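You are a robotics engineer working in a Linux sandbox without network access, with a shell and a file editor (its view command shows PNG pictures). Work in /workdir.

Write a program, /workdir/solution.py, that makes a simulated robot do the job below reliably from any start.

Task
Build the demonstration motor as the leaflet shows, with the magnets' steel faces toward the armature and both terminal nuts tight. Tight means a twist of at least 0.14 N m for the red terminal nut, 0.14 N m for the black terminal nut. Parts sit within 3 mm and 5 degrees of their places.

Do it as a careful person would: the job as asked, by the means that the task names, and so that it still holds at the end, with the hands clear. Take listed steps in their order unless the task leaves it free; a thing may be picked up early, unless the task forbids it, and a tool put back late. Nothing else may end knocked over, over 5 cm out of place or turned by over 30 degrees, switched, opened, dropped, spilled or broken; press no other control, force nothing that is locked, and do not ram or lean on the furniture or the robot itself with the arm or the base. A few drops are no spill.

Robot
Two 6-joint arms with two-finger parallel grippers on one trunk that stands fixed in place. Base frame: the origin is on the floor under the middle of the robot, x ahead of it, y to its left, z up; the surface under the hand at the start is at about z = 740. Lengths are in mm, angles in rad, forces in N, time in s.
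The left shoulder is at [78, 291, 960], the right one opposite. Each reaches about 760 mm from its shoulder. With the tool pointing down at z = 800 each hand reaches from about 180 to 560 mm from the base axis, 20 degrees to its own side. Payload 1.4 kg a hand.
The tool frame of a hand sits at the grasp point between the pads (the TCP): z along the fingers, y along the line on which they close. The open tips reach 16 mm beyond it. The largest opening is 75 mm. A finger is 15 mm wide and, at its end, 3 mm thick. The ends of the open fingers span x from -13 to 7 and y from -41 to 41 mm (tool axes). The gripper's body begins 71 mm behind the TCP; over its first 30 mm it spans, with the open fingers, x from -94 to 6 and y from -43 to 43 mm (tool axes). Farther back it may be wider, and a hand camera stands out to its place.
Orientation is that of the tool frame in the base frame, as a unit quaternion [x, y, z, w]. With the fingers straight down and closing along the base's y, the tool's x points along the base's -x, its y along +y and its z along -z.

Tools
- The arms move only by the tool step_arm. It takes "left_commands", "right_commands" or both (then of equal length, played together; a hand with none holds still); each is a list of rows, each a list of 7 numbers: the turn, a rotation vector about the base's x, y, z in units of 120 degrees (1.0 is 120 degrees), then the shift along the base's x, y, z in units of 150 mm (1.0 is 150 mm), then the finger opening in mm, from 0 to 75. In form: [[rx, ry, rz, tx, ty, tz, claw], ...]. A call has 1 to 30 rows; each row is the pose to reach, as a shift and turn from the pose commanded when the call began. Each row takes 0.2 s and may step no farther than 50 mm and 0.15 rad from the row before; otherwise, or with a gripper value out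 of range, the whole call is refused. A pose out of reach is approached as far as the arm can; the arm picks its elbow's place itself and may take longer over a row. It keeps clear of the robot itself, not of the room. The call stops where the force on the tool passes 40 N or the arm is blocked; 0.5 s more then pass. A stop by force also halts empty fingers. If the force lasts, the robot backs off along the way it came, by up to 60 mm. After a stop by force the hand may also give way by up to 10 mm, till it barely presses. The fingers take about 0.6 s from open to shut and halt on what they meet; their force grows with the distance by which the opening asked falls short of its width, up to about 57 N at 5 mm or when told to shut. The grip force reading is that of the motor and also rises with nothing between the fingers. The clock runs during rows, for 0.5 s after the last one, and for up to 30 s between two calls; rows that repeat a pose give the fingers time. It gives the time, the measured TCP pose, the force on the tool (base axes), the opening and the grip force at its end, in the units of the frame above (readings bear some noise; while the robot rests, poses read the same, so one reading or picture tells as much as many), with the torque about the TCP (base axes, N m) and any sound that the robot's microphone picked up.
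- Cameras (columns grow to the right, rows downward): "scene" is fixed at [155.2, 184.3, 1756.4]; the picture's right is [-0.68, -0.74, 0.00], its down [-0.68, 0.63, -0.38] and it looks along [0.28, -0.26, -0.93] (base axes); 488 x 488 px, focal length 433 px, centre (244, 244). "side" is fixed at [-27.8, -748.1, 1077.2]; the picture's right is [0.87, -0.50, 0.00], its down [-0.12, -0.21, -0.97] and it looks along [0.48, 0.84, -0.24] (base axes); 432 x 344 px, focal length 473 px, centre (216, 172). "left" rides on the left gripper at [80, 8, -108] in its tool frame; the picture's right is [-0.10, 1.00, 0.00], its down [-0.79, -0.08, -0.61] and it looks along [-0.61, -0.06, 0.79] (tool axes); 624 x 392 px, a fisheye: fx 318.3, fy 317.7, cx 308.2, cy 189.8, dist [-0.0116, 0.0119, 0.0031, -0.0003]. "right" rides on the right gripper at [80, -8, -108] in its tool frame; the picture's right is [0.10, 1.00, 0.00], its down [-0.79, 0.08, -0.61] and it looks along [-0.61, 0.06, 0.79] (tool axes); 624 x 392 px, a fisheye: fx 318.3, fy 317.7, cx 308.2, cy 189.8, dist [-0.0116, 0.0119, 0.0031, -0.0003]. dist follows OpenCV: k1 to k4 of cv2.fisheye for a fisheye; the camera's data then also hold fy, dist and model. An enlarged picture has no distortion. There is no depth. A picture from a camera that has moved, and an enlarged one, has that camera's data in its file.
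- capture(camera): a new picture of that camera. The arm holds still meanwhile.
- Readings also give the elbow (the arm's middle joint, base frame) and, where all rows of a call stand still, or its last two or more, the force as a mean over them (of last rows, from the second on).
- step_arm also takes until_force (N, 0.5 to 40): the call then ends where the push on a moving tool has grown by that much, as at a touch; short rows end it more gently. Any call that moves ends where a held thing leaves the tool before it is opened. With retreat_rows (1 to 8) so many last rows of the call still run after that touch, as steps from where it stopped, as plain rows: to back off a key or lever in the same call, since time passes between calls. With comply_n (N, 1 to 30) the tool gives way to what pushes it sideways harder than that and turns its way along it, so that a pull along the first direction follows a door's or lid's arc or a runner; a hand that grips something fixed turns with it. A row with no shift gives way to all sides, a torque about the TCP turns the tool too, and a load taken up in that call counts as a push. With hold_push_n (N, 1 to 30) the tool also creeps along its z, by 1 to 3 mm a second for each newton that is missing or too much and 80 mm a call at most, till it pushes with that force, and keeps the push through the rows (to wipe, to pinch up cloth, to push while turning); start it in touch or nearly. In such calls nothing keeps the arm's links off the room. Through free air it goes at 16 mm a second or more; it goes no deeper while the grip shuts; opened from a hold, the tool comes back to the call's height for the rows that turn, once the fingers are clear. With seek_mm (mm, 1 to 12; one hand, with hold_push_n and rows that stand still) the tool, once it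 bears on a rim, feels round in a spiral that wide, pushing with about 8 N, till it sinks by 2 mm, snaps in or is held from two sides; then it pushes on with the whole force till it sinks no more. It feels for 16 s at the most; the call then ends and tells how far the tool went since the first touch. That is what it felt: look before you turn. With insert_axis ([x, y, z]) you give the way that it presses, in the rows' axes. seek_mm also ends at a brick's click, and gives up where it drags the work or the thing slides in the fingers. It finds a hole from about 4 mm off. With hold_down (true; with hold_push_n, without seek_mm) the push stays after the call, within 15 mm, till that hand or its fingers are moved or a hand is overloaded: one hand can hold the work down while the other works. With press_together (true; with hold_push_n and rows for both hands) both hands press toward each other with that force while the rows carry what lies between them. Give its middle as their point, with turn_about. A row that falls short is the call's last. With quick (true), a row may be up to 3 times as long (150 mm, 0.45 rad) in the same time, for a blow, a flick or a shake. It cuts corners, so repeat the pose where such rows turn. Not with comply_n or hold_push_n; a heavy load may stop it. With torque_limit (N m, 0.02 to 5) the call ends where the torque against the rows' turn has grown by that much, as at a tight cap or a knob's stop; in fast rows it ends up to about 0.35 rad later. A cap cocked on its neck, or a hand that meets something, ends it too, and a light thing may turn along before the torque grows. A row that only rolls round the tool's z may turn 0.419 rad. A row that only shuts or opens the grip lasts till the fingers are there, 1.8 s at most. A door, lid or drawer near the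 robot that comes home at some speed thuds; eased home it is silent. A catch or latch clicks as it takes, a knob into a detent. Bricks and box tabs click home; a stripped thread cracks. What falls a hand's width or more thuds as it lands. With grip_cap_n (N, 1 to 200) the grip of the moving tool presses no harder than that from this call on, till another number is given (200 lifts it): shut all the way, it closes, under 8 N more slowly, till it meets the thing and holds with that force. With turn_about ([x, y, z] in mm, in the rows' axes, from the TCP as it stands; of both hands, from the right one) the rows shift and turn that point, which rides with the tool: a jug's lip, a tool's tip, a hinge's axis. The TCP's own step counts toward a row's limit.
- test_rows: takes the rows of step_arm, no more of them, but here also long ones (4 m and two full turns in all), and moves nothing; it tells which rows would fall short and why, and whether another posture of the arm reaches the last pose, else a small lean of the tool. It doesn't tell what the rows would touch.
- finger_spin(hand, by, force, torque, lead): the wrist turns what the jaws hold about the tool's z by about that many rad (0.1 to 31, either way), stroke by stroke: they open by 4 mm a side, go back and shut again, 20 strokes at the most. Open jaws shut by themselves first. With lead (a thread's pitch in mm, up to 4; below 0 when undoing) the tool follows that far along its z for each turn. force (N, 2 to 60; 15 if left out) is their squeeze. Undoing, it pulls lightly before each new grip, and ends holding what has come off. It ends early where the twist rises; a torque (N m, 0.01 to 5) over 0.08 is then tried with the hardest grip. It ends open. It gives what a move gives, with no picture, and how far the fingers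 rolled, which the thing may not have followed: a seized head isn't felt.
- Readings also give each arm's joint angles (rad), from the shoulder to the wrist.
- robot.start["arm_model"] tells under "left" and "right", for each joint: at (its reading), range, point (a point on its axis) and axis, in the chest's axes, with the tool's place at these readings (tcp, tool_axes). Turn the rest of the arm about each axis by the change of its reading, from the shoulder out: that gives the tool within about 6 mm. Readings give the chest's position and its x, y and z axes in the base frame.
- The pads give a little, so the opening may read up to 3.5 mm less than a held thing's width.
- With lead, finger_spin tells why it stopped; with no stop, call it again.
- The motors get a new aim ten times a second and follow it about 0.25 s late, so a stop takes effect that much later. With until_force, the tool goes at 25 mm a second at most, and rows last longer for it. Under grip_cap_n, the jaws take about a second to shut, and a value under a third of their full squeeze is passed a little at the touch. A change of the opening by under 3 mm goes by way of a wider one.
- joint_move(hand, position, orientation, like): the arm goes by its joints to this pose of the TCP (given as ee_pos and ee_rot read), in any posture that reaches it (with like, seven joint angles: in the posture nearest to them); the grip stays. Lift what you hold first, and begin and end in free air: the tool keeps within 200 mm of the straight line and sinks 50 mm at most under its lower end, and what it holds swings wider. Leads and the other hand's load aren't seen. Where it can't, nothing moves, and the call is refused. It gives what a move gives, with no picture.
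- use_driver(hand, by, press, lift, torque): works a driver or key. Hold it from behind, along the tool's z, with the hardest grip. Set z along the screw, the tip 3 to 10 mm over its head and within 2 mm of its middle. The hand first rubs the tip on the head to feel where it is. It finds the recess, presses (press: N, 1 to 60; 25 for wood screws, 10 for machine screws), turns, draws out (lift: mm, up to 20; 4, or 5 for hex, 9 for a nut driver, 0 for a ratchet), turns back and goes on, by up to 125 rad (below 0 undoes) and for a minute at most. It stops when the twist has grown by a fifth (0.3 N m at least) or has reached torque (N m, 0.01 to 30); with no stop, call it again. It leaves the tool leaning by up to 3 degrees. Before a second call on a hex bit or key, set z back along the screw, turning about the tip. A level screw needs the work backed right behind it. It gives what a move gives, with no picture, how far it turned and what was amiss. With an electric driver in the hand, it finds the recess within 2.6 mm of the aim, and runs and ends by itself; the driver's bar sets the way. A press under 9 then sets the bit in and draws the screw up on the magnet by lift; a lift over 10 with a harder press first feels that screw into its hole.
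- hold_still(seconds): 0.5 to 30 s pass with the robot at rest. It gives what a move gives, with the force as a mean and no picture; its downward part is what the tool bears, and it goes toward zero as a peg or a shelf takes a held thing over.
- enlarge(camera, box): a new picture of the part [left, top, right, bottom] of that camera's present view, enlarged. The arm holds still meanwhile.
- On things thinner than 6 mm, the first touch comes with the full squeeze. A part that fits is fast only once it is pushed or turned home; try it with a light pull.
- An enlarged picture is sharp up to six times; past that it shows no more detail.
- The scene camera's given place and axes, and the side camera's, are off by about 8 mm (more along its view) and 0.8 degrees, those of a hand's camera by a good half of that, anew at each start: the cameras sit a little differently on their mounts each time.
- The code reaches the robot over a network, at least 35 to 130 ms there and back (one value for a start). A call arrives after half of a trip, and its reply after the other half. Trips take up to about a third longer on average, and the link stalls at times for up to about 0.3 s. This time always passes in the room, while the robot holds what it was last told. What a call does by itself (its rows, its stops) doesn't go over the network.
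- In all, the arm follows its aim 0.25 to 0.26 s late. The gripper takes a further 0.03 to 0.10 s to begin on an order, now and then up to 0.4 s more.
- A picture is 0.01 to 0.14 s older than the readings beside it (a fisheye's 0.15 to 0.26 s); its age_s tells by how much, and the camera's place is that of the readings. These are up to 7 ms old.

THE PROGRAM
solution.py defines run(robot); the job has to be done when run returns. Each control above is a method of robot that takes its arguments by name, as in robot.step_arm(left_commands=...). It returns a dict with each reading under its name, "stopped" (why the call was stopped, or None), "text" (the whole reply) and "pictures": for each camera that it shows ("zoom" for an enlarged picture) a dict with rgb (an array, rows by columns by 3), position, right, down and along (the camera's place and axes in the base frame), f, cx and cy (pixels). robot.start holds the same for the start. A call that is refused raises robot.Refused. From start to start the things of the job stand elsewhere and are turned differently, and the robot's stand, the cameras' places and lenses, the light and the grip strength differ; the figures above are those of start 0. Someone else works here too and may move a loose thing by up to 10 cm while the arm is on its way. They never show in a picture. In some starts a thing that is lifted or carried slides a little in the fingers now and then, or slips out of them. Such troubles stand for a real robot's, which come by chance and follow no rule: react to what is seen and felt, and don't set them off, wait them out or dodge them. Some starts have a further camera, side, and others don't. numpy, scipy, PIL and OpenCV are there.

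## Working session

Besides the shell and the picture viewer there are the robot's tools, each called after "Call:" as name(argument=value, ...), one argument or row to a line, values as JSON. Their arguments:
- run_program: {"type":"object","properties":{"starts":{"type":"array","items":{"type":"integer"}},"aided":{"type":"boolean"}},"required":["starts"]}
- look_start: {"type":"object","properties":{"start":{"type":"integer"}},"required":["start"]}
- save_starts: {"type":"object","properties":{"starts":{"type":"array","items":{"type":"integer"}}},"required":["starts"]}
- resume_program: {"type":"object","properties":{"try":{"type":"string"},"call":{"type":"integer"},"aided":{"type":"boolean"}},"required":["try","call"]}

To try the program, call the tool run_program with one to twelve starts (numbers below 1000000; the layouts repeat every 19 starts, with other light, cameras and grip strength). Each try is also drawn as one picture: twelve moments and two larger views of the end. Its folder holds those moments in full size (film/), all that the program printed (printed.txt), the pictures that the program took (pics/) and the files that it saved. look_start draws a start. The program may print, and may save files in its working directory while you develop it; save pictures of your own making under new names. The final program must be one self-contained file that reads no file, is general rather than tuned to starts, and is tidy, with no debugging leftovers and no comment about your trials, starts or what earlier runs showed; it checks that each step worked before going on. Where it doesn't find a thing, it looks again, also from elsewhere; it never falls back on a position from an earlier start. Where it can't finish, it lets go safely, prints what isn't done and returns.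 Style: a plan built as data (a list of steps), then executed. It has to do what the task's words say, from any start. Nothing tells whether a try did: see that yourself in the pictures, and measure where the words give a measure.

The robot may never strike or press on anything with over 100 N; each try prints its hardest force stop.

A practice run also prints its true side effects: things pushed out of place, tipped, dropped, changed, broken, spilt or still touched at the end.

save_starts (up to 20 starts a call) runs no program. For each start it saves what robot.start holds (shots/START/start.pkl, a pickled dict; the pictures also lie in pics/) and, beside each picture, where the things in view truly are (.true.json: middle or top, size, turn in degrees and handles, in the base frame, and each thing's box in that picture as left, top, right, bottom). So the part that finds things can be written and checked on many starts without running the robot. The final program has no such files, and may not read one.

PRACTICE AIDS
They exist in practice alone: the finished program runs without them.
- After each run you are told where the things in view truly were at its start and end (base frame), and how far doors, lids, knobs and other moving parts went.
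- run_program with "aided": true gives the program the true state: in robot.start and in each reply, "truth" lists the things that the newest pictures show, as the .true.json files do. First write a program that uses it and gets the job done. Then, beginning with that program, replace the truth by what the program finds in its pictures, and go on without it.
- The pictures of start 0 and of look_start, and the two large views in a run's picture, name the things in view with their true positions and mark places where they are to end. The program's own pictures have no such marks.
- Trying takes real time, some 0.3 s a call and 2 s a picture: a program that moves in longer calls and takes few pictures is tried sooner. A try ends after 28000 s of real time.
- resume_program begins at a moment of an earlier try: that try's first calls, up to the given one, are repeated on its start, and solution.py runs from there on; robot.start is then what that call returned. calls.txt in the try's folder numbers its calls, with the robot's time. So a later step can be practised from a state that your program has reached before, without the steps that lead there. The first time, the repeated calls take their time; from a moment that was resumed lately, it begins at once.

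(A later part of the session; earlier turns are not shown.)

```bash
cd /workdir && cat src/f_plan.py src/g_bench.py
```

```text
# ----------------------------------------------------------------------------
# Choosing grips, and where the base should stand
# ----------------------------------------------------------------------------

HOVER = 45.0
LEAST_PLAY, AMPLE_PLAY, PLAY_TO_SPIN, PLAY_TO_PINCH = 9.0, 16.0, 11.0, 12.0
NEVER = 1e3
RELAY = 2.5
UNSTEADY = {POST: 3.0, ARMATURE: 6.0}


def reach_cost(hand, tools):
    """What it costs an arm to work at these true poses, and just above them; more where it has failed."""
    room = np.minimum(hand.arm.room(tools)[1], hand.arm.room(lifted(tools, HOVER))[1])
    lean = np.arccos(np.clip(-tools[..., 2, 2], -1, 1))
    cost = np.where(room < 0.05, NEVER, np.maximum(0, (0.25 - room) / 0.13) ** 2 + 1.5 * lean ** 2)
    for T in hand.failures:
        cost = cost + 3 * np.exp(-(((tools - T)[..., :3, :] / (0.7, 0.7, 0.7, 80)) ** 2).sum((-2, -1)))
    return cost


def crowding_cost(relief, tools, widths, play=LEAST_PLAY):
    """What it costs to have the gripper, that much wider open than the widths, at these poses."""
    cost = np.full(tools.shape[:-2], NEVER)
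    widths, steep = np.broadcast_to(widths, cost.shape), tools[..., 2, 2] < -0.45
    for width in np.unique(widths[steep]):
        chosen = steep & (widths == width)
        points = apply(tools[chosen], gripper(width, min(width + play, 75)))
        tight, snug, roomy = (relief.clearance(points, margin) for margin in (1, 4, 8))
        cost[chosen] = np.where(tight < 1, NEVER, 1.0 * (snug < 1) + 0.4 * (roomy < 1) + 0.3 * (tight < 2))
    return cost


def play_at(relief, tool, width):
    """How much wider than a part the fingers may open at this pose."""
    return AMPLE_PLAY if crowding_cost(relief, tool[None], width, AMPLE_PLAY + 3)[0] < NEVER else LEAST_PLAY


def blindness_cost(relief, tools, seat):
    """What it costs if something stands between the hand's camera and the seat (a pose) that it is to fill."""
    point = np.r_[seat[:2, 3], max(seat[2, 3], TABLE + DECK) + 4]
    sight = unit(tools[..., :3, 3] + tools[..., :3, :3] @ CAMERA - point)
    return 2.0 * (relief.clearance(point + sight[..., None, :] * np.arange(14, 90, 5)[:, None], 1) < 0)


def grip_costs(hands, kind, T, relief):
    """The cost of each hand, grip and twin for a part at T."""
    tools = T @ kind.tools
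    reach = np.array([reach_cost(hand, tools) for hand in hands])
    useful = (reach < NEVER).any(0)
    crowding = np.full(useful.shape, NEVER)
    widths = np.broadcast_to(kind.widths[:, None], useful.shape)
    crowding[useful] = crowding_cost(relief, tools[useful], widths[useful])
    return reach + crowding + kind.costs[:, None] / 2


def free_spots(relief, count=7):
    """Open places on the table, well apart, beginning with those that both arms reach best."""
    grid = np.array([(x, y, TABLE) for x in range(280, 520, 15) for y in range(-450, 451, 15)], float)
    near = np.hypot(grid[:, 0] - 340, 0.6 * grid[:, 1])
    near += 120 * (relief.under(grid, 70) > TABLE) + 1e4 * (relief.under(grid, 45) > TABLE)
    spots = []
    for _ in range(count):
        if near.min() < 1e4:
            spots.append(grid[near.argmin(), :2])
            near += 1e4 * (np.linalg.norm(grid[:, :2] - spots[-1], axis=1) < 110)
    return spots


def resting_places(kind, relief, rests, yaws):
    """Poses on open places of the table in which a part touches nothing else."""
    places = np.array([flat(x, y, yaw) @ rest for x, y in free_spots(relief) for rest in rests for yaw in yaws])
    return places[(relief.under(apply(places, kind.shape.p[::7]), 10) <= TABLE).all(1)]


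class Move:
    """One pick and place: the hand, its pose on the part, the grip's width and where the part goes."""

    def __init__(self, hand, grip, width, target=None, final=False, cost=0.0):
        self.hand, self.grip, self.width, self.target, self.final, self.cost = hand, grip, width, target, final, cost


def easiest_move(hands, kind, T, relief):
    """The easiest way to pick a part up; None if there is none."""
    take = grip_costs(hands, kind, T, relief)
    h, g, i = np.unravel_index(take.argmin(), take.shape)
    return Move(hands[h], kind.tools[g, i], kind.widths[g]) if take.min() < NEVER else None


def next_move(hands, kind, T, goal, relief):
    """The first move of the cheapest way to the goal, if need be by way of the table; None if there is none."""
    take = grip_costs(hands, kind, T, relief)
    leave = grip_costs(hands, kind, goal, relief)[None] + blindness_cost(relief, goal @ kind.tools, goal)
    targets, onward = [goal], np.zeros(1)
    fee = RELAY + UNSTEADY.get(kind, 0.0)
    if (take.min(2) + leave[0].min(2)).min() > fee + take.min() + leave.min():
        yaws = np.radians(np.arange(0, 360, 30))
        relays = list(resting_places(kind, relief, kind.rests[:1], yaws[:1] if kind in NUTS else yaws))
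        if T[2, 2] < 0.9 and len(kind.rests) > 1:
            relays += list(resting_places(kind, relief, kind.rests[1:], yaws[::2]))
        targets += relays
        leave = np.array([leave[0]] + [grip_costs(hands, kind, R, relief) for R in relays])
        fees = fee + np.array([2.0 * (R[2, 2] < 0.9) for R in relays])
        onward = np.r_[0, np.full(len(relays), NEVER)]
        for _ in range(3):
            best = (leave.min(3) + onward[:, None, None]).min(0)
            onward[1:] = fees + (leave[1:].min(3) + best).min((1, 2))
    total = take.min(2) + leave.min(3) + onward[:, None, None]
    if total.min() >= NEVER:
        return None
    n, h, g = np.unravel_index(total.argmin(), total.shape)
    i, j = take[h, g].argmin(), leave[n, h, g].argmin()
    target = targets[n] @ kind.twins[j] @ inv(kind.twins[i])
    return Move(hands[h], kind.tools[g, i], kind.widths[g], target, n == 0, total.min())


def best_push(hands, thing, bench):
    """The best stroke of the shut fingertips to push a part into the open: hand, start and end; None if there is none."""
    points, relief = apply(thing.T, thing.kind.shape.p[::2]), bench.relief(thing)
    middle, low = points.mean(0), points[:, 2].min()
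    strokes, costs = [], []
    for way in np.c_[ring(1, 24), np.zeros(24)]:
        ahead, aside = (points - middle) @ way, (points - middle) @ np.cross(UP, way)
        stuck = np.mean([relief.under(points + s * way, 1) > points[:, 2] + 3 for s in (8, 16, 24, 32, 40)])
        crowded = (relief.under(points + 40 * way, 14) > low + 3).mean()
        for lane in np.linspace(0.7 * aside.min(), 0.7 * aside.max(), 5):
            start = middle + lane * np.cross(UP, way) + (ahead[np.abs(aside - lane) < 8].min(initial=0) - 12) * way
            for yaw in np.arctan2(way[1], way[0]) + np.arange(4) * np.pi / 2:
                strokes.append([pose(np.r_[start[:2] + s * way[:2], low + 19], tool_rot(yaw)) for s in range(0, 50, 12)])
                costs.append(20 * stuck + 3 * crowded + abs(lane) / 10)
    strokes = np.array(strokes)
    costs = costs + crowding_cost(relief, strokes, 0.0, 0.0).max(1) + crowding_cost(bench.relief(), strokes[:, 0], 0.0, 0.0)
    costs = costs + np.array([reach_cost(hand, strokes).max(1) for hand in hands])
    h, n = np.unravel_index(costs.argmin(), costs.shape)
    return (hands[h], strokes[n, 0], strokes[n, -1]) if costs.min() < NEVER else None


ARC_STEP = 2 * np.pi / len(RED_NUT.twins)
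ARC_LENGTHS = (6, 5, 4, 3)


def spin_poses(seat):
    """Upright tool poses all round a nut, in the base's frame, with the fingertips just above the brush holder."""
    return lifted(seat.place, -5.5) @ seat.kind.tools[0]


def arc_costs(hands, stands, seat, relief, base):
    """For each hand, stand of the base, length and first pose: the cost of turning the nut through that arc."""
    tools = spin_poses(seat)
    crowding = crowding_cost(relief, lifted(base @ tools, 2), seat.kind.widths[0], PLAY_TO_SPIN)
    each = np.array([reach_cost(hand, stands[:, None] @ tools) for hand in hands]) + crowding
    return np.stack([np.max([np.roll(each, -k, 2) for k in range(n + 1)], 0) + 0.2 * (6 - n) ** 2
                     for n in ARC_LENGTHS], 2)


def building_costs(bench, seats, stands):
    """What the whole job would cost with the base at each of these stands."""
    here, total = flat(450, 0, 0), np.zeros(len(stands))
    built, left = [(BASE.shape, here)], list(bench.loose)
    for seat in seats:
        kind, relief = seat.kind, Relief(built)
        tools = here @ seat.place @ kind.tools
        crowding = crowding_cost(relief, tools, kind.widths[:, None]) + blindness_cost(relief, tools, here @ seat.place)
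        ways, twins = np.nonzero(crowding < NEVER)
        tools = seat.place @ kind.tools[ways, twins]
        leave = np.array([np.vstack([reach_cost(hand, some[:, None] @ tools) for some in np.array_split(stands, 20)])
                          for hand in bench.hands]) + crowding[ways, twins] + kind.costs[ways] / 2
        cost = leave.min((0, 2)) + RELAY + UNSTEADY.get(kind, 0.0)
        for thing in [thing for thing in left if thing.kind is kind][:1]:
            left.remove(thing)
            take = grip_costs(bench.hands, kind, thing.T, bench.relief(thing)).min(2)
            cost = np.minimum(cost, (leave + (take - take.min())[:, None, ways]).min((0, 2)))
        total += cost
        if kind in NUTS:
            total += 2 * arc_costs(bench.hands, stands, seat, relief, here).min((0, 2, 3))
        built.append((kind.shape, here @ seat.place))
    return total


def drag_path(start, end, count=25):
    shift, twist = (end - start)[:2, 3], wrap(yaw_of(end) - yaw_of(start))
    return np.array([flat(*(start[:2, 3] + s * shift), yaw_of(start) + s * twist) for s in np.linspace(0, 1, count)])


def in_the_way(path, shape, T):
    """Whether a shape is too near to the base as that slides along a path."""
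    points = apply(inv(path), apply(T, shape.p[::3]))[..., :2]
    distance = np.linalg.norm(np.maximum(np.abs(points) - BASE_HALF, 0), axis=-1).min(1)
    return distance.min() < min(14, distance[0] - 1.5) or distance[-1] < min(26, distance[0])


def best_drag(bench, seats):
    """A worthwhile slide of the base: the move, and the loose parts in its way. None if it stands well."""
    base = bench.base
    stands = np.array([base] + [flat(x, y, yaw_of(base) + twist) for x in range(340, 500, 30)
                                for y in range(-180, 181, 30) for twist in np.radians(range(-100, 101, 20))])
    building = building_costs(bench, seats, stands)
    costs = building + 2.0 + np.linalg.norm((stands - base)[:, :2, 3], axis=1) / 150
    costs += np.abs(wrap(np.array([yaw_of(T) for T in stands]) - yaw_of(base))) / 1.5
    bounds, relief, best, least = Relief([], bench.ground), bench.relief(BASE), None, building[0]
    for k in np.argsort(costs):
        if costs[k] >= min(least, NEVER):
            break
        path = drag_path(base, stands[k])
        if (bounds.under(apply(path, BASE.shape.corners), 6) > TABLE).any() or any(
                in_the_way(path, shape, T) for shape, T in bench.fixtures):
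            continue
        blocking = [thing for thing in bench.loose if in_the_way(path, thing.kind.shape, thing.T)]
        tools = path[::3, None] @ BASE.tools[:, 0]
        crowding = crowding_cost(relief, tools, BASE.widths, PLAY_TO_PINCH)
        reach = np.array([(reach_cost(hand, tools) + crowding).max(0) + BASE.costs for hand in bench.hands])
        cost = costs[k] + reach.min() + RELAY * len(blocking)
        if cost < min(least, NEVER):
            h, g = np.unravel_index(reach.argmin(), reach.shape)
            least, best = cost, (Move(bench.hands[h], BASE.tools[g, 0], BASE.widths[g], stands[k]), blocking)
    return best


# ----------------------------------------------------------------------------
# What is where on the table
# ----------------------------------------------------------------------------

SURE = 0.42
KIT = {ARMATURE: 1, POST: 2, RED_MAGNET: 1, BLUE_MAGNET: 1, HOLDER: 2, RED_NUT: 1, BLACK_NUT: 1}


class Thing:
    def __init__(self, kind, T):
        self.kind, self.T = kind, T


class Bench:
    """The base's pose, the loose parts, the seated parts (in the base's frame) and the fixtures."""

    def __init__(self, robot):
        self.robot, self.estimate = robot, Estimate()
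        self.hands = [Hand(robot, name, self.estimate) for name in HANDS]
        self.scene = self.estimate.fixed_camera(Picture(robot.start['pictures']['scene']).told)
        self.ground = np.full(MAP_SIZE, 80, np.uint8)
        self.base, self.loose, self.seated, self.fixtures, self.phantoms = None, [], {}, [], []

    def mounted(self, base, but=None):
        return [(BASE.shape, base)] + [(seat.kind.shape, base @ T) for seat, T in self.seated.items() if seat is not but]

    def items(self, but=None):
        """The shape and pose of everything but one loose thing, one seat's part or the base with all on it."""
        loose = [(thing.kind.shape, thing.T) for thing in self.loose if thing is not but]
        return self.fixtures + loose + ([] if self.base is None or but is BASE else self.mounted(self.base, but))

    def relief(self, but=None):
        return Relief(self.items(but), self.ground)

    def around(self, T, but=None):
        """The shapes near a pose, which may hide it from a camera."""
        return [(shape, P, 0.0 if shape is BASE.shape else 0.8) for shape, P in self.items(but)
                if np.linalg.norm((P - T)[:2, 3]) < shape.radius + 130]

    def on_base(self, point):
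        return self.base is not None and (np.abs(apply(inv(self.base), point)[:2]) < BASE_HALF).all()

    def support(self, kind, point):
        """The height on which a kind may lie near a point, and its poses on a fixture if one may be there."""
        known = [np.linalg.norm(T[:2, 3] - point[:2]) for shape, T in self.fixtures if shape is kind.fixture]
        perch = kind.perch if len(known) < KIT.get(kind, 1) or min(known) < 32 else []
        return TABLE + DECK * (kind is not BASE and self.on_base(point)), perch

    # The whole table, from the scene camera or from a raised hand

    def overview(self, picture):
        """Maps the table's bounds from a scene picture, and gives the pixels where parts may be."""
        picture.T = self.scene(self.estimate)[0]
        arms = filled(picture, [points for hand in self.hands for points in hand.outlines()])
        allowed, self.ground = table_map(picture, arms)
        return allowed

    def open_table(self, picture, hand):
        """The pixels of a hand's picture where parts may be."""
        uv = np.moveaxis(np.mgrid[:picture.size[0], :picture.size[1]], 0, -1).reshape(-1, 2)
        free = Relief([], self.ground).under(picture.on_level(uv, TABLE + 10), 1) < TABLE + 85
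        fingers = filled(picture, [apply(T, solid[2]) for shape, T, _ in hand.body() for solid in shape.solids], 5)
        return free.reshape(picture.size).T & ~fingers

    def find_base(self, picture, allowed):
        """Looks for the base where it was and all over the picture."""
        starts = [fit.T for fit in search(picture, allowed, BASE, [], self.support, 2)[:3]]
        fits = []
        for T in starts + ([] if self.base is None else [self.base]):
            parts = [(shape, P, 1.0) for shape, P in self.mounted(T)[1:]]
            fit = fit_edges(picture, BASE.shape, T, level_spread(T, 2.5, 0.4, 0.3, 2.0), parts)
            fits.append(judged(picture, BASE.shape, fit, parts))
        self.base = levelled(best_of(fits).T) if best_of(fits).worth > SURE else None

    def find_parts(self, picture, allowed, kinds, hiding=(), finder=search, seat=None):
        """Adds the parts that the picture shows and that are not yet accounted for; one may be at that seat."""
        for shape, T in self.items():
            allowed = allowed & ~explained(picture, shape, T)
        for kind in kinds:
            others = list(hiding) + [(shape, T, 0.0) for shape, T in self.items()]
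            fits = finder(picture, allowed, kind, others, self.support, 3 + KIT.get(kind, 0))
            if seat and seat.kind is kind and seat not in self.seated and self.base is not None:
                fits.append(self.fit_at(picture, seat))
            for fit in fits:
                fit.worth -= 0.2 * sum(thing.kind is kind and np.linalg.norm((thing.T - fit.T)[:2, 3]) < 15
                                       for thing in self.phantoms)
            for fit in ranked(fits):
                if fit.worth < SURE or not self.missing(kind):
                    break
                if any(overlap(kind.shape, fit.T, shape, T) > 0.3 for shape, T in self.items()
                       if shape is not kind.fixture):
                    continue
                found = [(kind.shape, fit.T)]
                if kind is PLATE:
                    self.fixtures += found
                else:
                    self.loose.append(Thing(kind, fit.T))
                if is_perched(kind, fit.T) and self.support(kind, fit.T[:3, 3])[1]:
                    found.append(fixture_under(kind, fit.T))
                    self.fixtures = [(shape, T) for shape, T in self.fixtures
                                     if np.linalg.norm((T - fit.T)[:2, 3]) > 20] + found[1:]
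                for shape, T in found:
                    allowed = allowed & ~explained(picture, shape, T)

    def missing(self, kind):
        known = [shape for shape, _ in self.items()].count(kind.shape)
        return max(0, KIT.get(kind, 1) - known)

    def wanted(self):
        return [kind for kind in KIT if self.missing(kind)]

    def fit_at(self, picture, seat):
        """A judged fit of a part that stands in or on its seat."""
        shape, T = seat.kind.shape, lifted(self.base @ seat.place, seat.depth / 2)
        others = self.around(T)
        fit = fit_edges(picture, shape, T, level_spread(T, 2.0, seat.depth / 2, 3.0, 3.0), others)
        return judged(picture, shape, fit, others)

    def find_again(self, picture, allowed, thing):
        """Keeps a thing that still lies where it did, or whose place the picture does not show."""
        shape, others = thing.kind.shape, self.around(thing.T)
        uv = picture.pixel(apply(thing.T, shape.corners))
        fit = fit_edges(picture, shape, thing.T, level_spread(thing.T, 2.0, 0.6, 0.3, 3.0), others)
        if judged(picture, shape, fit, others).worth > SURE:
            self.loose.append(Thing(thing.kind, fit.T))
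        elif (picture.at(allowed, uv) & picture.shows(uv)).mean() < 0.7:
            self.loose.append(thing)

    def survey(self, seat=None):
        """Finds everything anew with the scene camera; gives its picture, and the pixels of the open table."""
        picture = mosaic(self.robot)
        allowed = self.overview(picture)
        known, self.loose = self.loose, []
        self.fixtures = [item for item in self.fixtures if item[0] is not PLATE.shape]
        self.find_base(picture, allowed)
        for thing in known:
            self.find_again(picture, allowed, thing)
        self.find_parts(picture, allowed, [PLATE] + self.wanted(), seat=seat)
        if seat and self.missing(seat.kind):
            self.find_parts(picture, allowed, [seat.kind], finder=tumbled_search)
        return picture, allowed

    # Single things, close up

    def sight_base(self, hand, picture, hiding=(), doubt=1.0):
        """The base's pose as this hand sees it, or None; the bench's own idea of it follows."""
        rng, fits = np.random.default_rng(0), []
        cov = level_spread(self.base, 3 * doubt, 1.5, 0.6, 1.5 * doubt)
        start, others = self.base, hand.body() + list(hiding) + self.around(self.base, BASE)
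        while len(fits) < (2 if best_of(fits).worth > 0.6 else 8):
            for width in (cov, 0.3 * cov):
                parts = others + [(shape, T, 1.2) for shape, T in self.mounted(start)[1:]]
                fit = fit_edges(picture, BASE.shape, start, width, parts)
                start = fit.T
            fits.append(judged(picture, BASE.shape, fit, parts))
            scatter = np.linalg.cholesky(cov) @ rng.normal(size=6)
            start = self.base @ nudge(scatter * ([2, 2, 1, 1, 1, 2] if fits[1:] else 1))
        best = best_of(fits)
        if best.worth < 0.38:
            return None
        self.base = levelled(best.T)
        return best.T

    def sight_part(self, hand, thing):
        """A loose part's pose as this hand sees it from close by, or None."""
        kind, shape = thing.kind, thing.kind.shape
        picture = hand.look(apply(thing.T, shape.corners), 34)
        others = hand.body() + self.around(thing.T, thing)

        def close_fit(T):
            return judged(picture, shape, fit_edges(picture, shape, T, level_spread(T, 3.5, 1.2, 0.5, 3.0), others), others)

        guesses = [thing.T @ flip for flip in kind.flips]
        best = best_of(close_fit(T) for T in [thing.T] + [T for T in guesses if T[2, 2] > -0.9 or kind in NUTS])
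        rivals = [free_fit(picture, kind, best.T, others)]
        if max(best.worth, rivals[0].worth) < 0.6 or rivals[0].worth > best.worth + 0.07:
            around = apply(thing.T, shape.middle) + np.c_[ring(shape.radius + 25, 12), np.zeros(12)]
            near = filled(picture, [around, apply(thing.T, shape.corners)], 20) & self.open_table(picture, hand)
            for other, T, _ in self.around(thing.T, thing):
                near &= ~explained(picture, other, T)
            found = best_of(close_fit(fit.T) for fit in search(picture, near, kind, others, self.support, 2)[:3])
            best = found if found.worth > best.worth + 0.03 else best
            rivals += tumbled_search(picture, near, kind, others, self.support, 1) if best.worth < 0.66 else []
        best = best_of(rivals) if best_of(rivals).worth > best.worth + 0.07 else best
        return best.T if best.worth > 0.38 else None

    def sight_seat(self, hand, seat):
        """How the part at a seat stands in the base's frame, or None if none is there."""
        kind, shape = seat.kind, seat.kind.shape
        place = self.seated.get(seat, seat.place)
        picture = hand.look(np.vstack([apply(self.base @ place, shape.corners), self.deck_near(place)]), 5)
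        base = self.sight_base(hand, picture, [(shape, self.base @ place, 1.5)])
        if base is None:
            raise Trouble('the base is not where it was')
        T, others = base @ place, hand.body() + self.around(base @ place, seat)

        def fitted(start, shift, tip):
            return judged(picture, shape, fit_edges(picture, shape, start, spread(shift, tip), others), others)

        home = fitted(T, 0.6, 0.9)
        astray = best_of([fitted(lifted(T, share * seat.depth), 2.0, 3.0) for share in (0.0, 0.5, 1.0)]
                         + [fitted(T @ flip, 0.6, 0.9) for flip in kind.flips])
        best = astray if astray.worth > home.worth + 0.08 else home
        return inv(base) @ best.T if best.worth > 0.33 else None

    def deck_near(self, place):
        return apply(self.base, np.c_[np.clip(place[:2, 3] + ring(65, 8), (-95, -70), BASE_HALF), np.full(8, DECK)])


def levelled(T):
    return flat(T[0, 3], T[1, 3], yaw_of(T))
```

```bash
cd /workdir && cat src/h_work.py src/i_run.py
```

```text
# ----------------------------------------------------------------------------
# The work
# ----------------------------------------------------------------------------

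VIEWS = ((0.0, 0.25, 0.0), (-1.3, 0.1, 0.3), (1.3, 0.1, -0.3), (0.3, -0.15, 0.0))
SWEEP_POINTS = [np.array([x, y, TABLE]) for x in (340, 580) for y in (-420, -150, 150, 420)]
OFFERS = 12
THREAD, PITCH = 4.8, 0.8
RUN_DOWN = 2 * np.pi * THREAD / PITCH
TIGHT = 0.24


class Seat:
    """A part's place in the base's frame; it goes in by depth, into a hole or else over a stud.

    Leaning (degrees toward x and y), it finds the opening with its lowest corner from some mm off."""

    def __init__(self, kind, place, depth, leans, stud=None):
        self.kind, self.place, self.depth, self.stud = kind, place, depth, stud
        self.leans = np.radians([(x, y, 0) for x, y in leans])
        self.mouth = np.r_[place[:2, 3] if stud is None else stud, place[2, 3] + depth]

    def short_of(self, lean):
        """The offset at which a leaning part is set on the rim, to be drawn back from there against the wall."""
        return -2.3 * np.sign(lean.round(3)) if self.stud is None else 1.5 * unit(lean)

    def offered(self, lean, shift):
        """What takes the part from its place to the seat's mouth, leaning and shifted."""
        return pose(self.mouth + shift, turn(np.cross(UP, lean))) @ pose(self.depth * UP - self.mouth)

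    def holds(self, T):
        """Whether a part with pose T in the base's frame is home; a nut may be anywhere on its thread."""
        for twin in self.kind.twins:
            D = inv(self.place) @ T @ twin
            shift = apply(D, self.kind.shape.middle) - self.kind.shape.middle
            if self.kind in NUTS:
                shift[2] -= np.clip(shift[2], -THREAD, 0)
            tipped_by = np.arccos(np.clip(D[0, 0] if self.kind is ARMATURE else D[2, 2], -1, 1))
            turned_by = 0.0 if self.kind in NUTS else abs(yaw_of(D))
            if np.linalg.norm(shift) < 2.3 and max(tipped_by, turned_by) < np.radians(4.5):
                return True
        return False


class Job:
    def __init__(self, robot):
        self.bench = Bench(robot)
        self.hands, self.load = self.bench.hands, None
        self.calibrated, self.turned = [], {}

    def employ(self, hand=None):
        """Parks the hands, all but this one."""
        for other in self.hands:
            if other is not hand:
                other.park(self.bench.relief())
        return hand

    # Looking

    def look_round(self, seat=None):
        """Finds the base and all parts with the scene camera, and with the hands' cameras what that misses."""
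        bench = self.bench
        self.employ()
        picture, allowed = bench.survey(seat)

        def seen(point):
            uv = picture.pixel(point + np.c_[np.vstack([ring(60, 12), ring(120, 24)]), np.zeros(36)])
            return (picture.at(allowed, uv) & picture.shows(uv)).mean() + 0.3 * (point[1] > 300)

        for point in sorted(SWEEP_POINTS, key=seen):
            if bench.base is not None and not (bench.wanted() and self.calibrated):
                break
            hand = self.employ(self.hands[int(point[1] < 0)])
            if self.face(hand, point, 380):
                view = hand.look(point + np.c_[ring(220, 8), np.zeros(8)])
                open_table = bench.open_table(view, hand)
                if bench.base is None:
                    bench.find_base(view, open_table)
                bench.find_parts(view, open_table, bench.wanted(), hand.body())
        if bench.base is None:
            raise Trouble('the base is not to be seen')
        return picture

    def face(self, hand, point, distance, *attitude):
        """Brings a hand's camera before a point, high above all parts, if the arm can."""
        relief = Relief([], np.maximum(self.bench.ground, 75))
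        T = hand.vantage(point, distance, relief, *attitude)
        if T is not None:
            hand.travel(T, relief, 75)
        return T is not None

    def calibrate(self):
        """Learns from views of the base how the arms and the cameras truly stand."""
        bench, estimate = self.bench, self.bench.estimate
        picture = self.look_round()
        base = estimate.standing(bench.base, spread((15, 15, 0.05), (0.02, 0.02, 3)))
        fit = judged(picture, BASE.shape, fit_edges(picture, BASE.shape, bench.base, spread((3, 3, 10), 1.0)), [])
        if fit.worth > SURE:
            estimate.learn(bench.scene, base, inv(picture.T) @ fit.T, fit.info)
        for hand in self.hands:
            for attitude in VIEWS * (hand not in self.calibrated):
                if self.face(self.employ(hand), bench.base[:3, 3], 265, *attitude):
                    base = self.learn_from_base(hand, base)
            self.calibrated.append(hand)
        bench.loose, bench.fixtures = [], []
        self.look_round()

    def learn_from_base(self, hand, base):
        """Adds one view to the estimate, and gives the unknown that stands for the base's pose."""
        estimate, shape, rng = self.bench.estimate, BASE.shape, np.random.default_rng(0)
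        eye, others, best = hand.arm.eye(hand.q), hand.body(), None
        picture = hand.look(apply(base(estimate)[0], shape.corners), 20)
        Z, cov = estimate.expect(eye, base)
        expected, wide = picture.T @ Z, 2 * cov + spread((2, 2, 0.3), (0.1, 0.1, 1))
        for k in range(16):
            start = expected @ nudge(np.linalg.cholesky(wide) @ rng.normal(size=6) * (k > 0))
            start = fit_edges(picture, shape, start, wide, others, expected).T
            fit = judged(picture, shape, fit_edges(picture, shape, start, spread(3, 1.5), others), others)
            best = fit if best is None or fit.worth > best.worth else best
            if best.worth > 0.6:
                break
        if best.worth < SURE:
            raise Trouble('the base is not where it was')
        miss = gap(expected, best.T)
        if miss @ np.linalg.solve(cov + best.cov, miss) > 30:
            base = estimate.standing(base(estimate)[0], spread((15, 15, 0.05), (0.02, 0.02, 8)))
        estimate.learn(eye, base, inv(picture.T) @ best.T, best.info)
        self.bench.base = levelled(base(estimate)[0])
        return base

    def see_base(self, hand, place=np.eye(4), doubt=1.0):
        """The base's pose as this hand sees it round a place; what the hand holds is measured as well."""
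        bench, load = self.bench, self.load
        points, hiding = bench.deck_near(place), []
        if load:
            points = np.vstack([points, apply(load.T, load.kind.shape.corners)])
        picture = hand.look(points, 5 * doubt ** 2)
        if load:
            if not load.refit(picture, bench.around(load.T)):
                raise Trouble(f'the {load.kind.name} is not seen between the fingers')
            hiding = [(load.kind.shape, load.T, 1.5)]
        base = bench.sight_base(hand, picture, hiding, doubt)
        if base is None:
            raise Trouble('the base is not where it was')
        return base

    # Picking up and putting down

    def see_part(self, hand, thing):
        """Looks at a loose part from close by, and tells whether it lies as was thought."""
        bench, expected = self.bench, thing.T
        thing.T = bench.sight_part(hand, thing)
        if thing.T is None:
            bench.loose.remove(thing)
            bench.phantoms.append(Thing(thing.kind, expected))
            raise Trouble(f'the {thing.kind.name} is not where it was')
        change = gap(expected, thing.T)
        return np.linalg.norm(change[:3]) < 9 and np.linalg.norm(change[3:]) < 0.15

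    def take(self, thing, choose):
        """Picks a thing up with the move that choose gives for where it lies, and returns that move."""
        bench, kind = self.bench, thing.kind
        for _ in range(10):
            move = choose()
            if move is None:
                hand = self.stand_over(thing.T)
                if not hand or (self.see_part(hand, thing) and choose() is None):
                    self.push_free(thing)
                continue
            hand, tool = self.employ(move.hand), thing.T @ move.grip
            claw = move.width + play_at(bench.relief(thing), tool, move.width)
            with suppress(OutOfReach):
                if move.target is not None:
                    end = move.target @ move.grip
                    hand.way_to(lifted(end, HOVER), bench.relief(), gripper(0, move.width), [end])
                hand.travel(backed(tool, HOVER), bench.relief(), claw, then=[tool])
                if self.see_part(hand, thing):
                    break
        else:
            raise Trouble(f'no grip reaches the {kind.name}')
        hand.descend(thing.T @ move.grip, (22, 9, 0))
        hand.shut()
        if not move.width - 4 < hand.opening < move.width + 2.5:
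            hand.failures.append(tool)
            raise Trouble(f'the fingers did not close on the {kind.name} as they should')
        slack = gap(thing.T @ move.grip, hand.tool) * (1, 0, 1, 0, 1, 0)
        self.load = Load(hand, kind, move.grip @ nudge(slack))
        bench.loose.remove(thing)
        hand.slide(lifted(hand.tool, 20), lifted(hand.tool, 35), step=10)
        self.see_load()
        return move

    def push_free(self, thing):
        """Pushes a part that no grip reaches into the open, with the tips of the shut fingers."""
        push = best_push(self.hands, thing, self.bench)
        if push is None:
            raise Trouble(f'the {thing.kind.name} is out of reach')
        hand, start, end = push
        self.employ(hand).travel(lifted(start, HOVER), self.bench.relief(), 0.0, then=[start, end])
        trim = hand.descend(start, (22, 9, 0))
        hand.slide(pose(trim) @ end, step=5)
        hand.slide(lifted(hand.tool, HOVER), step=12)
        hand.failures.append(start)
        raise Trouble(f'the {thing.kind.name} had to be pushed free')

    def see_load(self):
        load = self.load
        load.refit(load.hand.look(apply(load.T, load.kind.shape.corners), 40), self.bench.around(load.T))

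    def let_go(self):
        load, self.load = self.load, None
        load.hand.release(play_at(self.bench.relief(), lifted(load.hand.tool, 3), load.width))
        load.hand.slide(backed(load.hand.tool, HOVER), step=12)

    def put_down(self, target=None, keep_free=()):
        """Stands the held part on the table: at the target, or else at the easiest open place."""
        bench, load = self.bench, self.load
        hand, kind, relief = load.hand, load.kind, Relief(self.bench.items() + list(keep_free), self.bench.ground)
        if target is None:
            places = resting_places(kind, relief, kind.rests, np.radians(np.arange(0, 360, 20)))
            cost = reach_cost(hand, places @ load.grip) + crowding_cost(relief, lifted(places @ load.grip, 2), load.width)
            target = places[(cost + 3 * (places[:, 2, 2] < 0.9) + np.abs(places[:, 1, 3]) / 300).argmin()]
        hand.travel(lifted(target @ load.grip, 22), bench.relief(), load=load.points(), then=[target @ load.grip])
        self.see_load()
        hand.descend(target @ load.grip, (14, 6, -1.5))
        self.let_go()
        bench.loose.append(Thing(kind, target))

    def place_base(self, seats):
        """Slides the base to where the arms reach all its seats, after clearing the way."""
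        bench = self.bench
        for _ in range(6):
            drag = best_drag(bench, seats)
            if drag is None:
                return
            move, blocking = drag
            if blocking:
                thing = blocking[0]
                self.take(thing, lambda: easiest_move(self.hands, thing.kind, thing.T, bench.relief(thing)))
                self.put_down(keep_free=[(BASE.shape, T) for T in drag_path(bench.base, move.target, 8)])
            else:
                self.slide_base(move)

    def slide_base(self, move):
        bench, hand = self.bench, self.employ(move.hand)
        tool = bench.base @ move.grip
        hand.travel(lifted(tool, HOVER), bench.relief(), move.width + PLAY_TO_PINCH, then=[tool, move.target @ move.grip])
        base = self.see_base(hand, move.grip, 1.5)
        hand.descend(base @ move.grip, (22, 10, 0))
        hand.shut()
        if abs(hand.opening - move.width) > 3.5:
            hand.failures.append(tool)
            raise Trouble('the fingers did not close on the base as they should')
        grip = inv(levelled(base)) @ hand.tool
        hand.slide(*(lifted(drag_path(base, move.target)[1:], 1.0) @ grip), step=9)
        bench.base = levelled(hand.tool @ inv(grip))
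        hand.release(PLAY_TO_PINCH)
        hand.slide(lifted(hand.tool, HOVER), step=12)
        self.see_base(hand, move.grip, 1.5)

    # Seating a part

    def fit(self, seat):
        """Brings a part of the right kind to its seat, by way of the table if it has to be gripped anew."""
        bench, kind = self.bench, seat.kind
        for thing in [thing for thing in bench.loose if thing.kind is kind]:
            if seat not in bench.seated and np.linalg.norm((thing.T - bench.base @ seat.place)[:2, 3]) < 8:
                bench.loose.remove(thing)
                self.confirm([seat])
        for _ in range(5):
            if seat not in bench.seated:
                self.bring(seat)
        if seat not in bench.seated:
            raise Trouble(f'the {kind.name} does not stay in its seat')

    def bring(self, seat):
        bench = self.bench

        def way(thing):
            return next_move(self.hands, thing.kind, thing.T, bench.base @ seat.place, bench.relief(thing))

        things = [thing for thing in bench.loose if thing.kind is seat.kind]
        if not things:
            raise Trouble(f'no {seat.kind.name} is to be seen')
        things = [thing for thing in things if bench.on_base(apply(thing.T, thing.kind.heart))] or things
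        thing = min(things, key=lambda thing: getattr(way(thing), 'cost', NEVER)) if things[1:] else things[0]
        move = self.take(thing, lambda: way(thing))
        if move.final:
            self.insert(seat, inv(bench.base) @ move.target)
            self.let_go()
            self.confirm([seat], move.hand)
        else:
            self.put_down(move.target)

    def stand_over(self, T, *attitude):
        """Brings the camera of the nearer hand, or else of the other, before a place; gives that hand or None."""
        for hand in sorted(self.hands, key=lambda hand: np.linalg.norm(hand.chain.foot - T[:3, 3])):
            with suppress(OutOfReach):
                if self.face(self.employ(hand), T[:3, 3], 230, *attitude):
                    return hand
        return None

    def confirm(self, seats, hand=None):
        """Looks, from several sides if need be, whether these parts are home; one that is not counts as loose."""
        bench, votes, astray = self.bench, dict.fromkeys(seats, 0), {}
        for attitude in ([None] if hand else []) + list(VIEWS):
            if votes and attitude:
                hand = self.stand_over(bench.base @ (seats[0].place if len(seats) == 1 else np.eye(4)), *attitude)
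            for seat in list(votes) if hand else []:
                T = bench.sight_seat(hand, seat)
                if T is not None and seat.holds(T):
                    votes[seat] += 1
                elif T is not None:
                    votes[seat] -= 1
                    astray[seat] = Thing(seat.kind, bench.base @ T)
                if votes[seat] > 0:
                    bench.seated.setdefault(seat, seat.place)
                    del votes[seat]
        for seat in votes:
            bench.seated.pop(seat, None)
            if seat not in astray:
                bench.phantoms.append(Thing(seat.kind, bench.base @ seat.place))
                raise Trouble(f'the {seat.kind.name} is not in its seat')
            bench.loose.append(astray[seat])

    def inspect(self, seats):
        """Looks whether these parts are all still home, and puts back any that is not."""
        self.confirm([seat for seat in seats if seat in self.bench.seated])
        for seat in seats:
            self.fit(seat)

    def insert(self, seat, place):
        """Lowers the held part into its seat, which it fits with less than a millimetre to spare."""
        bench, load, hand = self.bench, self.load, self.load.hand
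        relief = bench.relief()

        def tool(lean, height):
            return bench.base @ seat.offered(lean, 3 * unit(lean) + height * UP) @ place @ load.grip

        def cost(lean, height=0.0, play=0.0):
            T = tool(lean, height)[None]
            return (reach_cost(hand, T) + crowding_cost(relief, T, load.width, play))[0]

        leans = [lean for lean in seat.leans if cost(lean) < NEVER] or [np.zeros(3)]
        leans.sort(key=lambda lean: round(cost(lean) / 1.5))
        points = np.vstack([gripper(0, load.width), load.points()])
        clear = max(25.0, 12 - relief.clearance(apply(tool(leans[0], 0), points), 9))
        hand.travel(tool(leans[0], clear), relief, load=load.points(), then=[tool(np.zeros(3), -seat.depth)])
        self.see_base(hand, place)
        if cost(np.zeros(3), 2.8 - seat.depth, LEAST_PLAY) >= NEVER:
            raise Trouble(f'the {seat.kind.name} has slid too far in the fingers')
        hand.slide(tool(leans[0], clear), tool(leans[0], 18), step=10)
        for k in range(OFFERS):
            if self.offer(seat, place, leans[k % len(leans)]):
                return
            hand.slide(lifted(hand.tool, 14), step=6)
        hand.failures.append(tool(np.zeros(3), 0))
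        raise Trouble(f'the {seat.kind.name} does not go into its seat')

    def offer(self, seat, place, lean):
        """Sets the held part on its seat's rim, feels for the opening and presses it home; tells whether it went in."""
        load, hand, base = self.load, self.load.hand, self.bench.base
        short, upright = seat.short_of(lean), np.zeros(3)

        def tool(lean, shift):
            return base @ seat.offered(lean, shift) @ place @ load.grip

        def sunk():
            """How far the part is in; beside the opening it is not in at all."""
            off = apply(inv(base) @ load.T @ inv(place), seat.mouth) - seat.mouth
            return seat.depth - off[2] if np.linalg.norm(off[:2]) < 5 else 0.0

        def feel(path):
            hand.bend([hand.arm.angles(tool(*step)) + lag for step in path])

        hand.descend(tool(lean, short), (13, 5.5), step=3)
        base, lag = self.see_base(hand, place), hand.lag()
        path = [(lean, short + h * UP) for h in np.linspace(4, -5, 8)]
        if lean.any():
            drawn = -short - 3.5 * unit(short)
            path += [(lean, short + s * (drawn - short) - 5 * UP) for s in np.arange(1, 9) / 8]
            path += [(lean * (1 - s), drawn - (5 + 3 * s) * UP) for s in np.arange(1, 9) / 8]
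            path += [(upright, drawn * (1 - s) - 8 * UP) for s in np.arange(1, 5) / 4]
        feel(path)
        if sunk() < 2.2:
            feel([(upright, np.array([4 * s * np.cos(17 * s), 4 * s * np.sin(17 * s), -4 - 3 * s]))
                  for s in np.arange(1, 25) / 24])
        if sunk() > 2.2:
            hand.follow([tool(upright, -h * UP) for h in np.linspace(sunk() + 2, seat.depth + 9, 12)])
            if sunk() < seat.depth - 1.2:
                hand.follow([tool(upright, np.r_[xy, -seat.depth - 14]) for xy in (*ring(3, 8), *ring(3, 8), (0, 0), (0, 0))])
        return sunk() > max(2.2, seat.depth - 3.2)

    # Tightening a nut

    def tighten(self, seat):
        """Runs a nut down its stud stroke by stroke, then twists it tight with the hardest grip."""
        bench = self.bench
        self.fit(seat)
        costs = arc_costs(self.hands, bench.base[None], seat, bench.relief(seat), bench.base)[:, 0]
        if costs.min() >= NEVER:
            raise Trouble(f'there is no room to turn the {seat.kind.name}')
        h, n, k = np.unravel_index(costs.argmin(), costs.shape)
        hand, arc = self.employ(self.hands[h]), ARC_STEP * ARC_LENGTHS[n]
        first = flat(0, 0, arc, 0) @ pose(rot=(bench.base @ spin_poses(seat)[k])[:3, :3])
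        centre, trim = (bench.base @ spin_poses(seat)[k])[:3, 3], np.zeros(3)
        wide = seat.kind.widths[0] + PLAY_TO_SPIN

        def tool(angle, height=0.0):
            return pose(centre + trim + height * UP) @ flat(0, 0, -angle, 0) @ first

        def regrip(angle, force, look):
            nonlocal centre, trim
            back = np.linspace(angle, 0, int(angle / 0.14) + 2)
            hand.play([hand.aim] * 2 + [hand.motor(tool(a)) for a in (*back, 0)], [wide] * (len(back) + 3))
            if look:
                centre = self.see_nut(hand, seat)
            trim += np.clip(0.7 * (centre - hand.tool[:3, 3]), -4, 4)
            hand.play([hand.motor(tool(0))] * 7, [wide] * 2 + [0.0] * 5, grip_cap_n=force)
            if abs(hand.opening - seat.kind.widths[0]) > 3:
                raise Trouble(f'the fingers did not close on the {seat.kind.name} as they should')

        hand.travel(tool(0, HOVER), bench.relief(), wide, then=[tool(a) for a in (0, arc / 2, arc)])
        self.see_base(hand, seat.place)
        centre = self.see_nut(hand, seat)
        trim = hand.descend(tool(0), (22, 9, 0))
        angle, turned = 0.0, self.turned.setdefault(seat, [])
        for stroke in range(int(75 / arc)):
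            regrip(angle, 20, stroke % 3 == 0)
            free = hand.follow([tool(a) for a in np.linspace(0, arc, int(arc / 0.14) + 2)[1:]], torque_limit=0.1)
            angle = float(np.clip(-yaw_of(hand.tool @ inv(first)), 0, arc))
            turned.append(angle)
            if not free or sum(turned) > 1.5 * RUN_DOWN:
                regrip(angle, 200, True)
                angle, twist = self.twist(hand, tool, arc)
                turned.append(angle)
                if twist >= TIGHT:
                    break
        else:
            raise Trouble(f'the {seat.kind.name} does not get tight')
        hand.release(PLAY_TO_SPIN)
        hand.slide(lifted(hand.tool, HOVER), step=12)
        self.see_base(hand, seat.place, 2.0)
        self.see_nut(hand, seat)
        if sum(turned) < 0.8 * RUN_DOWN and (seat.place - bench.seated[seat])[2, 3] < 0.7 * THREAD:
            hand.failures.append(tool(angle))
            raise Trouble(f'the {seat.kind.name} is not down on its brush holder')

    def twist(self, hand, tool, arc):
        """Turns on in small steps, pressing the base down, till the twist is enough; gives the angle and the twist."""
        twists = [0.0, 0.0]
        for angle in np.arange(0.06, arc, 0.06):
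            hand.follow([tool(angle - 0.03, -10), tool(angle, -10), tool(angle, -10)])
            twists.append(hand.moment[2])
            if np.mean(twists[-3:]) >= TIGHT:
                break
        return angle, np.mean(twists[-3:])

    def see_nut(self, hand, seat):
        """Follows a nut on its stud, and gives the point where the fingers are to turn it."""
        bench, shape = self.bench, seat.kind.shape
        place = bench.seated[seat]
        T = bench.base @ place
        picture = hand.look(np.vstack([apply(T, shape.corners), bench.deck_near(place)]), 0)
        base = bench.sight_base(hand, picture)
        T = T if base is None else base @ place
        others = hand.body() + bench.around(T, seat)
        fit = fit_edges(picture, shape, T, level_spread(T, 2.5, 1.8, 0.3, 0.1), others)
        if judged(picture, shape, fit, others).worth < 0.3:
            del bench.seated[seat]
            raise Trouble(f'the {seat.kind.name} is not on its stud')
        sunk = np.clip((fit.T - T)[2, 3] + (place - seat.place)[2, 3], -THREAD, 0)
        bench.seated[seat] = lifted(seat.place, sunk)
        return np.r_[fit.T[:2, 3], T[2, 3] + (spin_poses(seat)[0] - place)[2, 3]]

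    # Getting out of trouble

    def clear_hands(self):
        """Puts down what is held, and takes both hands out of the way."""
        for hand in self.hands:
            if self.load and self.load.hand is hand and self.load.is_held():
                hand.rise(35)
                self.see_load()
                self.put_down()
            elif not hand.parked:
                self.load = None if self.load and self.load.hand is hand else self.load
                hand.release(10)
                hand.rise(max(0.0, TABLE + 120 - hand.tool[2, 3]) + 5)
        self.employ()


# ----------------------------------------------------------------------------
# The plan, as the leaflet has it
# ----------------------------------------------------------------------------

UPRIGHT = [(0, 0)]
CORNERS = [(7, 5), (-7, -5), (-7, 5), (7, -5)]
STUD_POST = Seat(POST, flat(64, 0, 0, DECK - 12), 12, UPRIGHT + CORNERS)
FAR_POST = Seat(POST, flat(-64, 0, 0, DECK - 12), 12, UPRIGHT + CORNERS)
BEARINGS = Seat(ARMATURE, flat(0, 0, 0, DECK + 33.8), 10.5, UPRIGHT)
SOUTH = Seat(BLUE_MAGNET, flat(-22, 32, np.pi, DECK - 8.5), 8.5, [(5, 7), (-5, 7)])
NORTH = Seat(RED_MAGNET, flat(-22, -32, 0, DECK - 8.5), 8.5, [(5, -7), (-5, -7)])
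MINUS_BRUSH = Seat(HOLDER, flat(34, 31.85, np.pi, DECK - 3), 22.5, [(0, 10), (7, 7), (-7, 7)], (34, 46))
PLUS_BRUSH = Seat(HOLDER, flat(34, -31.85, 0, DECK - 3), 22.5, [(0, -10), (7, -7), (-7, -7)], (34, -46))
MINUS = Seat(BLACK_NUT, flat(34, 46, 0, DECK + 15), 4.5, ring(12, 8), (34, 46))
PLUS = Seat(RED_NUT, flat(34, -46, 0, DECK + 15), 4.5, ring(12, 8), (34, -46))
SEATS = [STUD_POST, FAR_POST, BEARINGS, SOUTH, NORTH, MINUS_BRUSH, PLUS_BRUSH, MINUS, PLUS]

PLAN = [
    ('find the kit and calibrate the arms', Job.calibrate, ()),
    ('set the base within reach', Job.place_base, (SEATS,)),
    ('stand a post in the slot by the studs', Job.fit, (STUD_POST,)),
    ('stand a post in the other slot', Job.fit, (FAR_POST,)),
    ('lay the armature in the posts', Job.fit, (BEARINGS,)),
    ('stand the blue magnet at S', Job.fit, (SOUTH,)),
    ('stand the red magnet at N', Job.fit, (NORTH,)),
    ('put a brush holder on the minus stud', Job.fit, (MINUS_BRUSH,)),
    ('put a brush holder on the plus stud', Job.fit, (PLUS_BRUSH,)),
    ('screw the black nut tight on the minus stud', Job.tighten, (MINUS,)),
    ('screw the red nut tight on the plus stud', Job.tighten, (PLUS,)),
    ('see that the loose-fitting parts are still home', Job.inspect, (SEATS[:5],)),
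    ('take the hands clear', Job.employ, ()),
]
ATTEMPTS = 6


def perform(job, name, action, arguments, refusal):
    """Does one step; after any trouble it clears the hands, looks round and tries again."""
    seat = next((argument for argument in arguments if isinstance(argument, Seat)), None)
    for attempt in range(ATTEMPTS):
        try:
            if attempt:
                job.clear_hands()
                job.look_round(seat)
            action(job, *arguments)
            return True
        except (Trouble, refusal) as trouble:
            print(f'{name}: {trouble}')
    return False


def run(robot):
    job = Job(robot)
    for number, (name, action, arguments) in enumerate(PLAN):
        if not perform(job, name, action, arguments, robot.Refused):
            perform(job, 'let go', Job.clear_hands, (), robot.Refused)
            print('Not done:', '; '.join(step[0] for step in PLAN[number:]))
            return
    print('The motor is built and both nuts are tight.')
```

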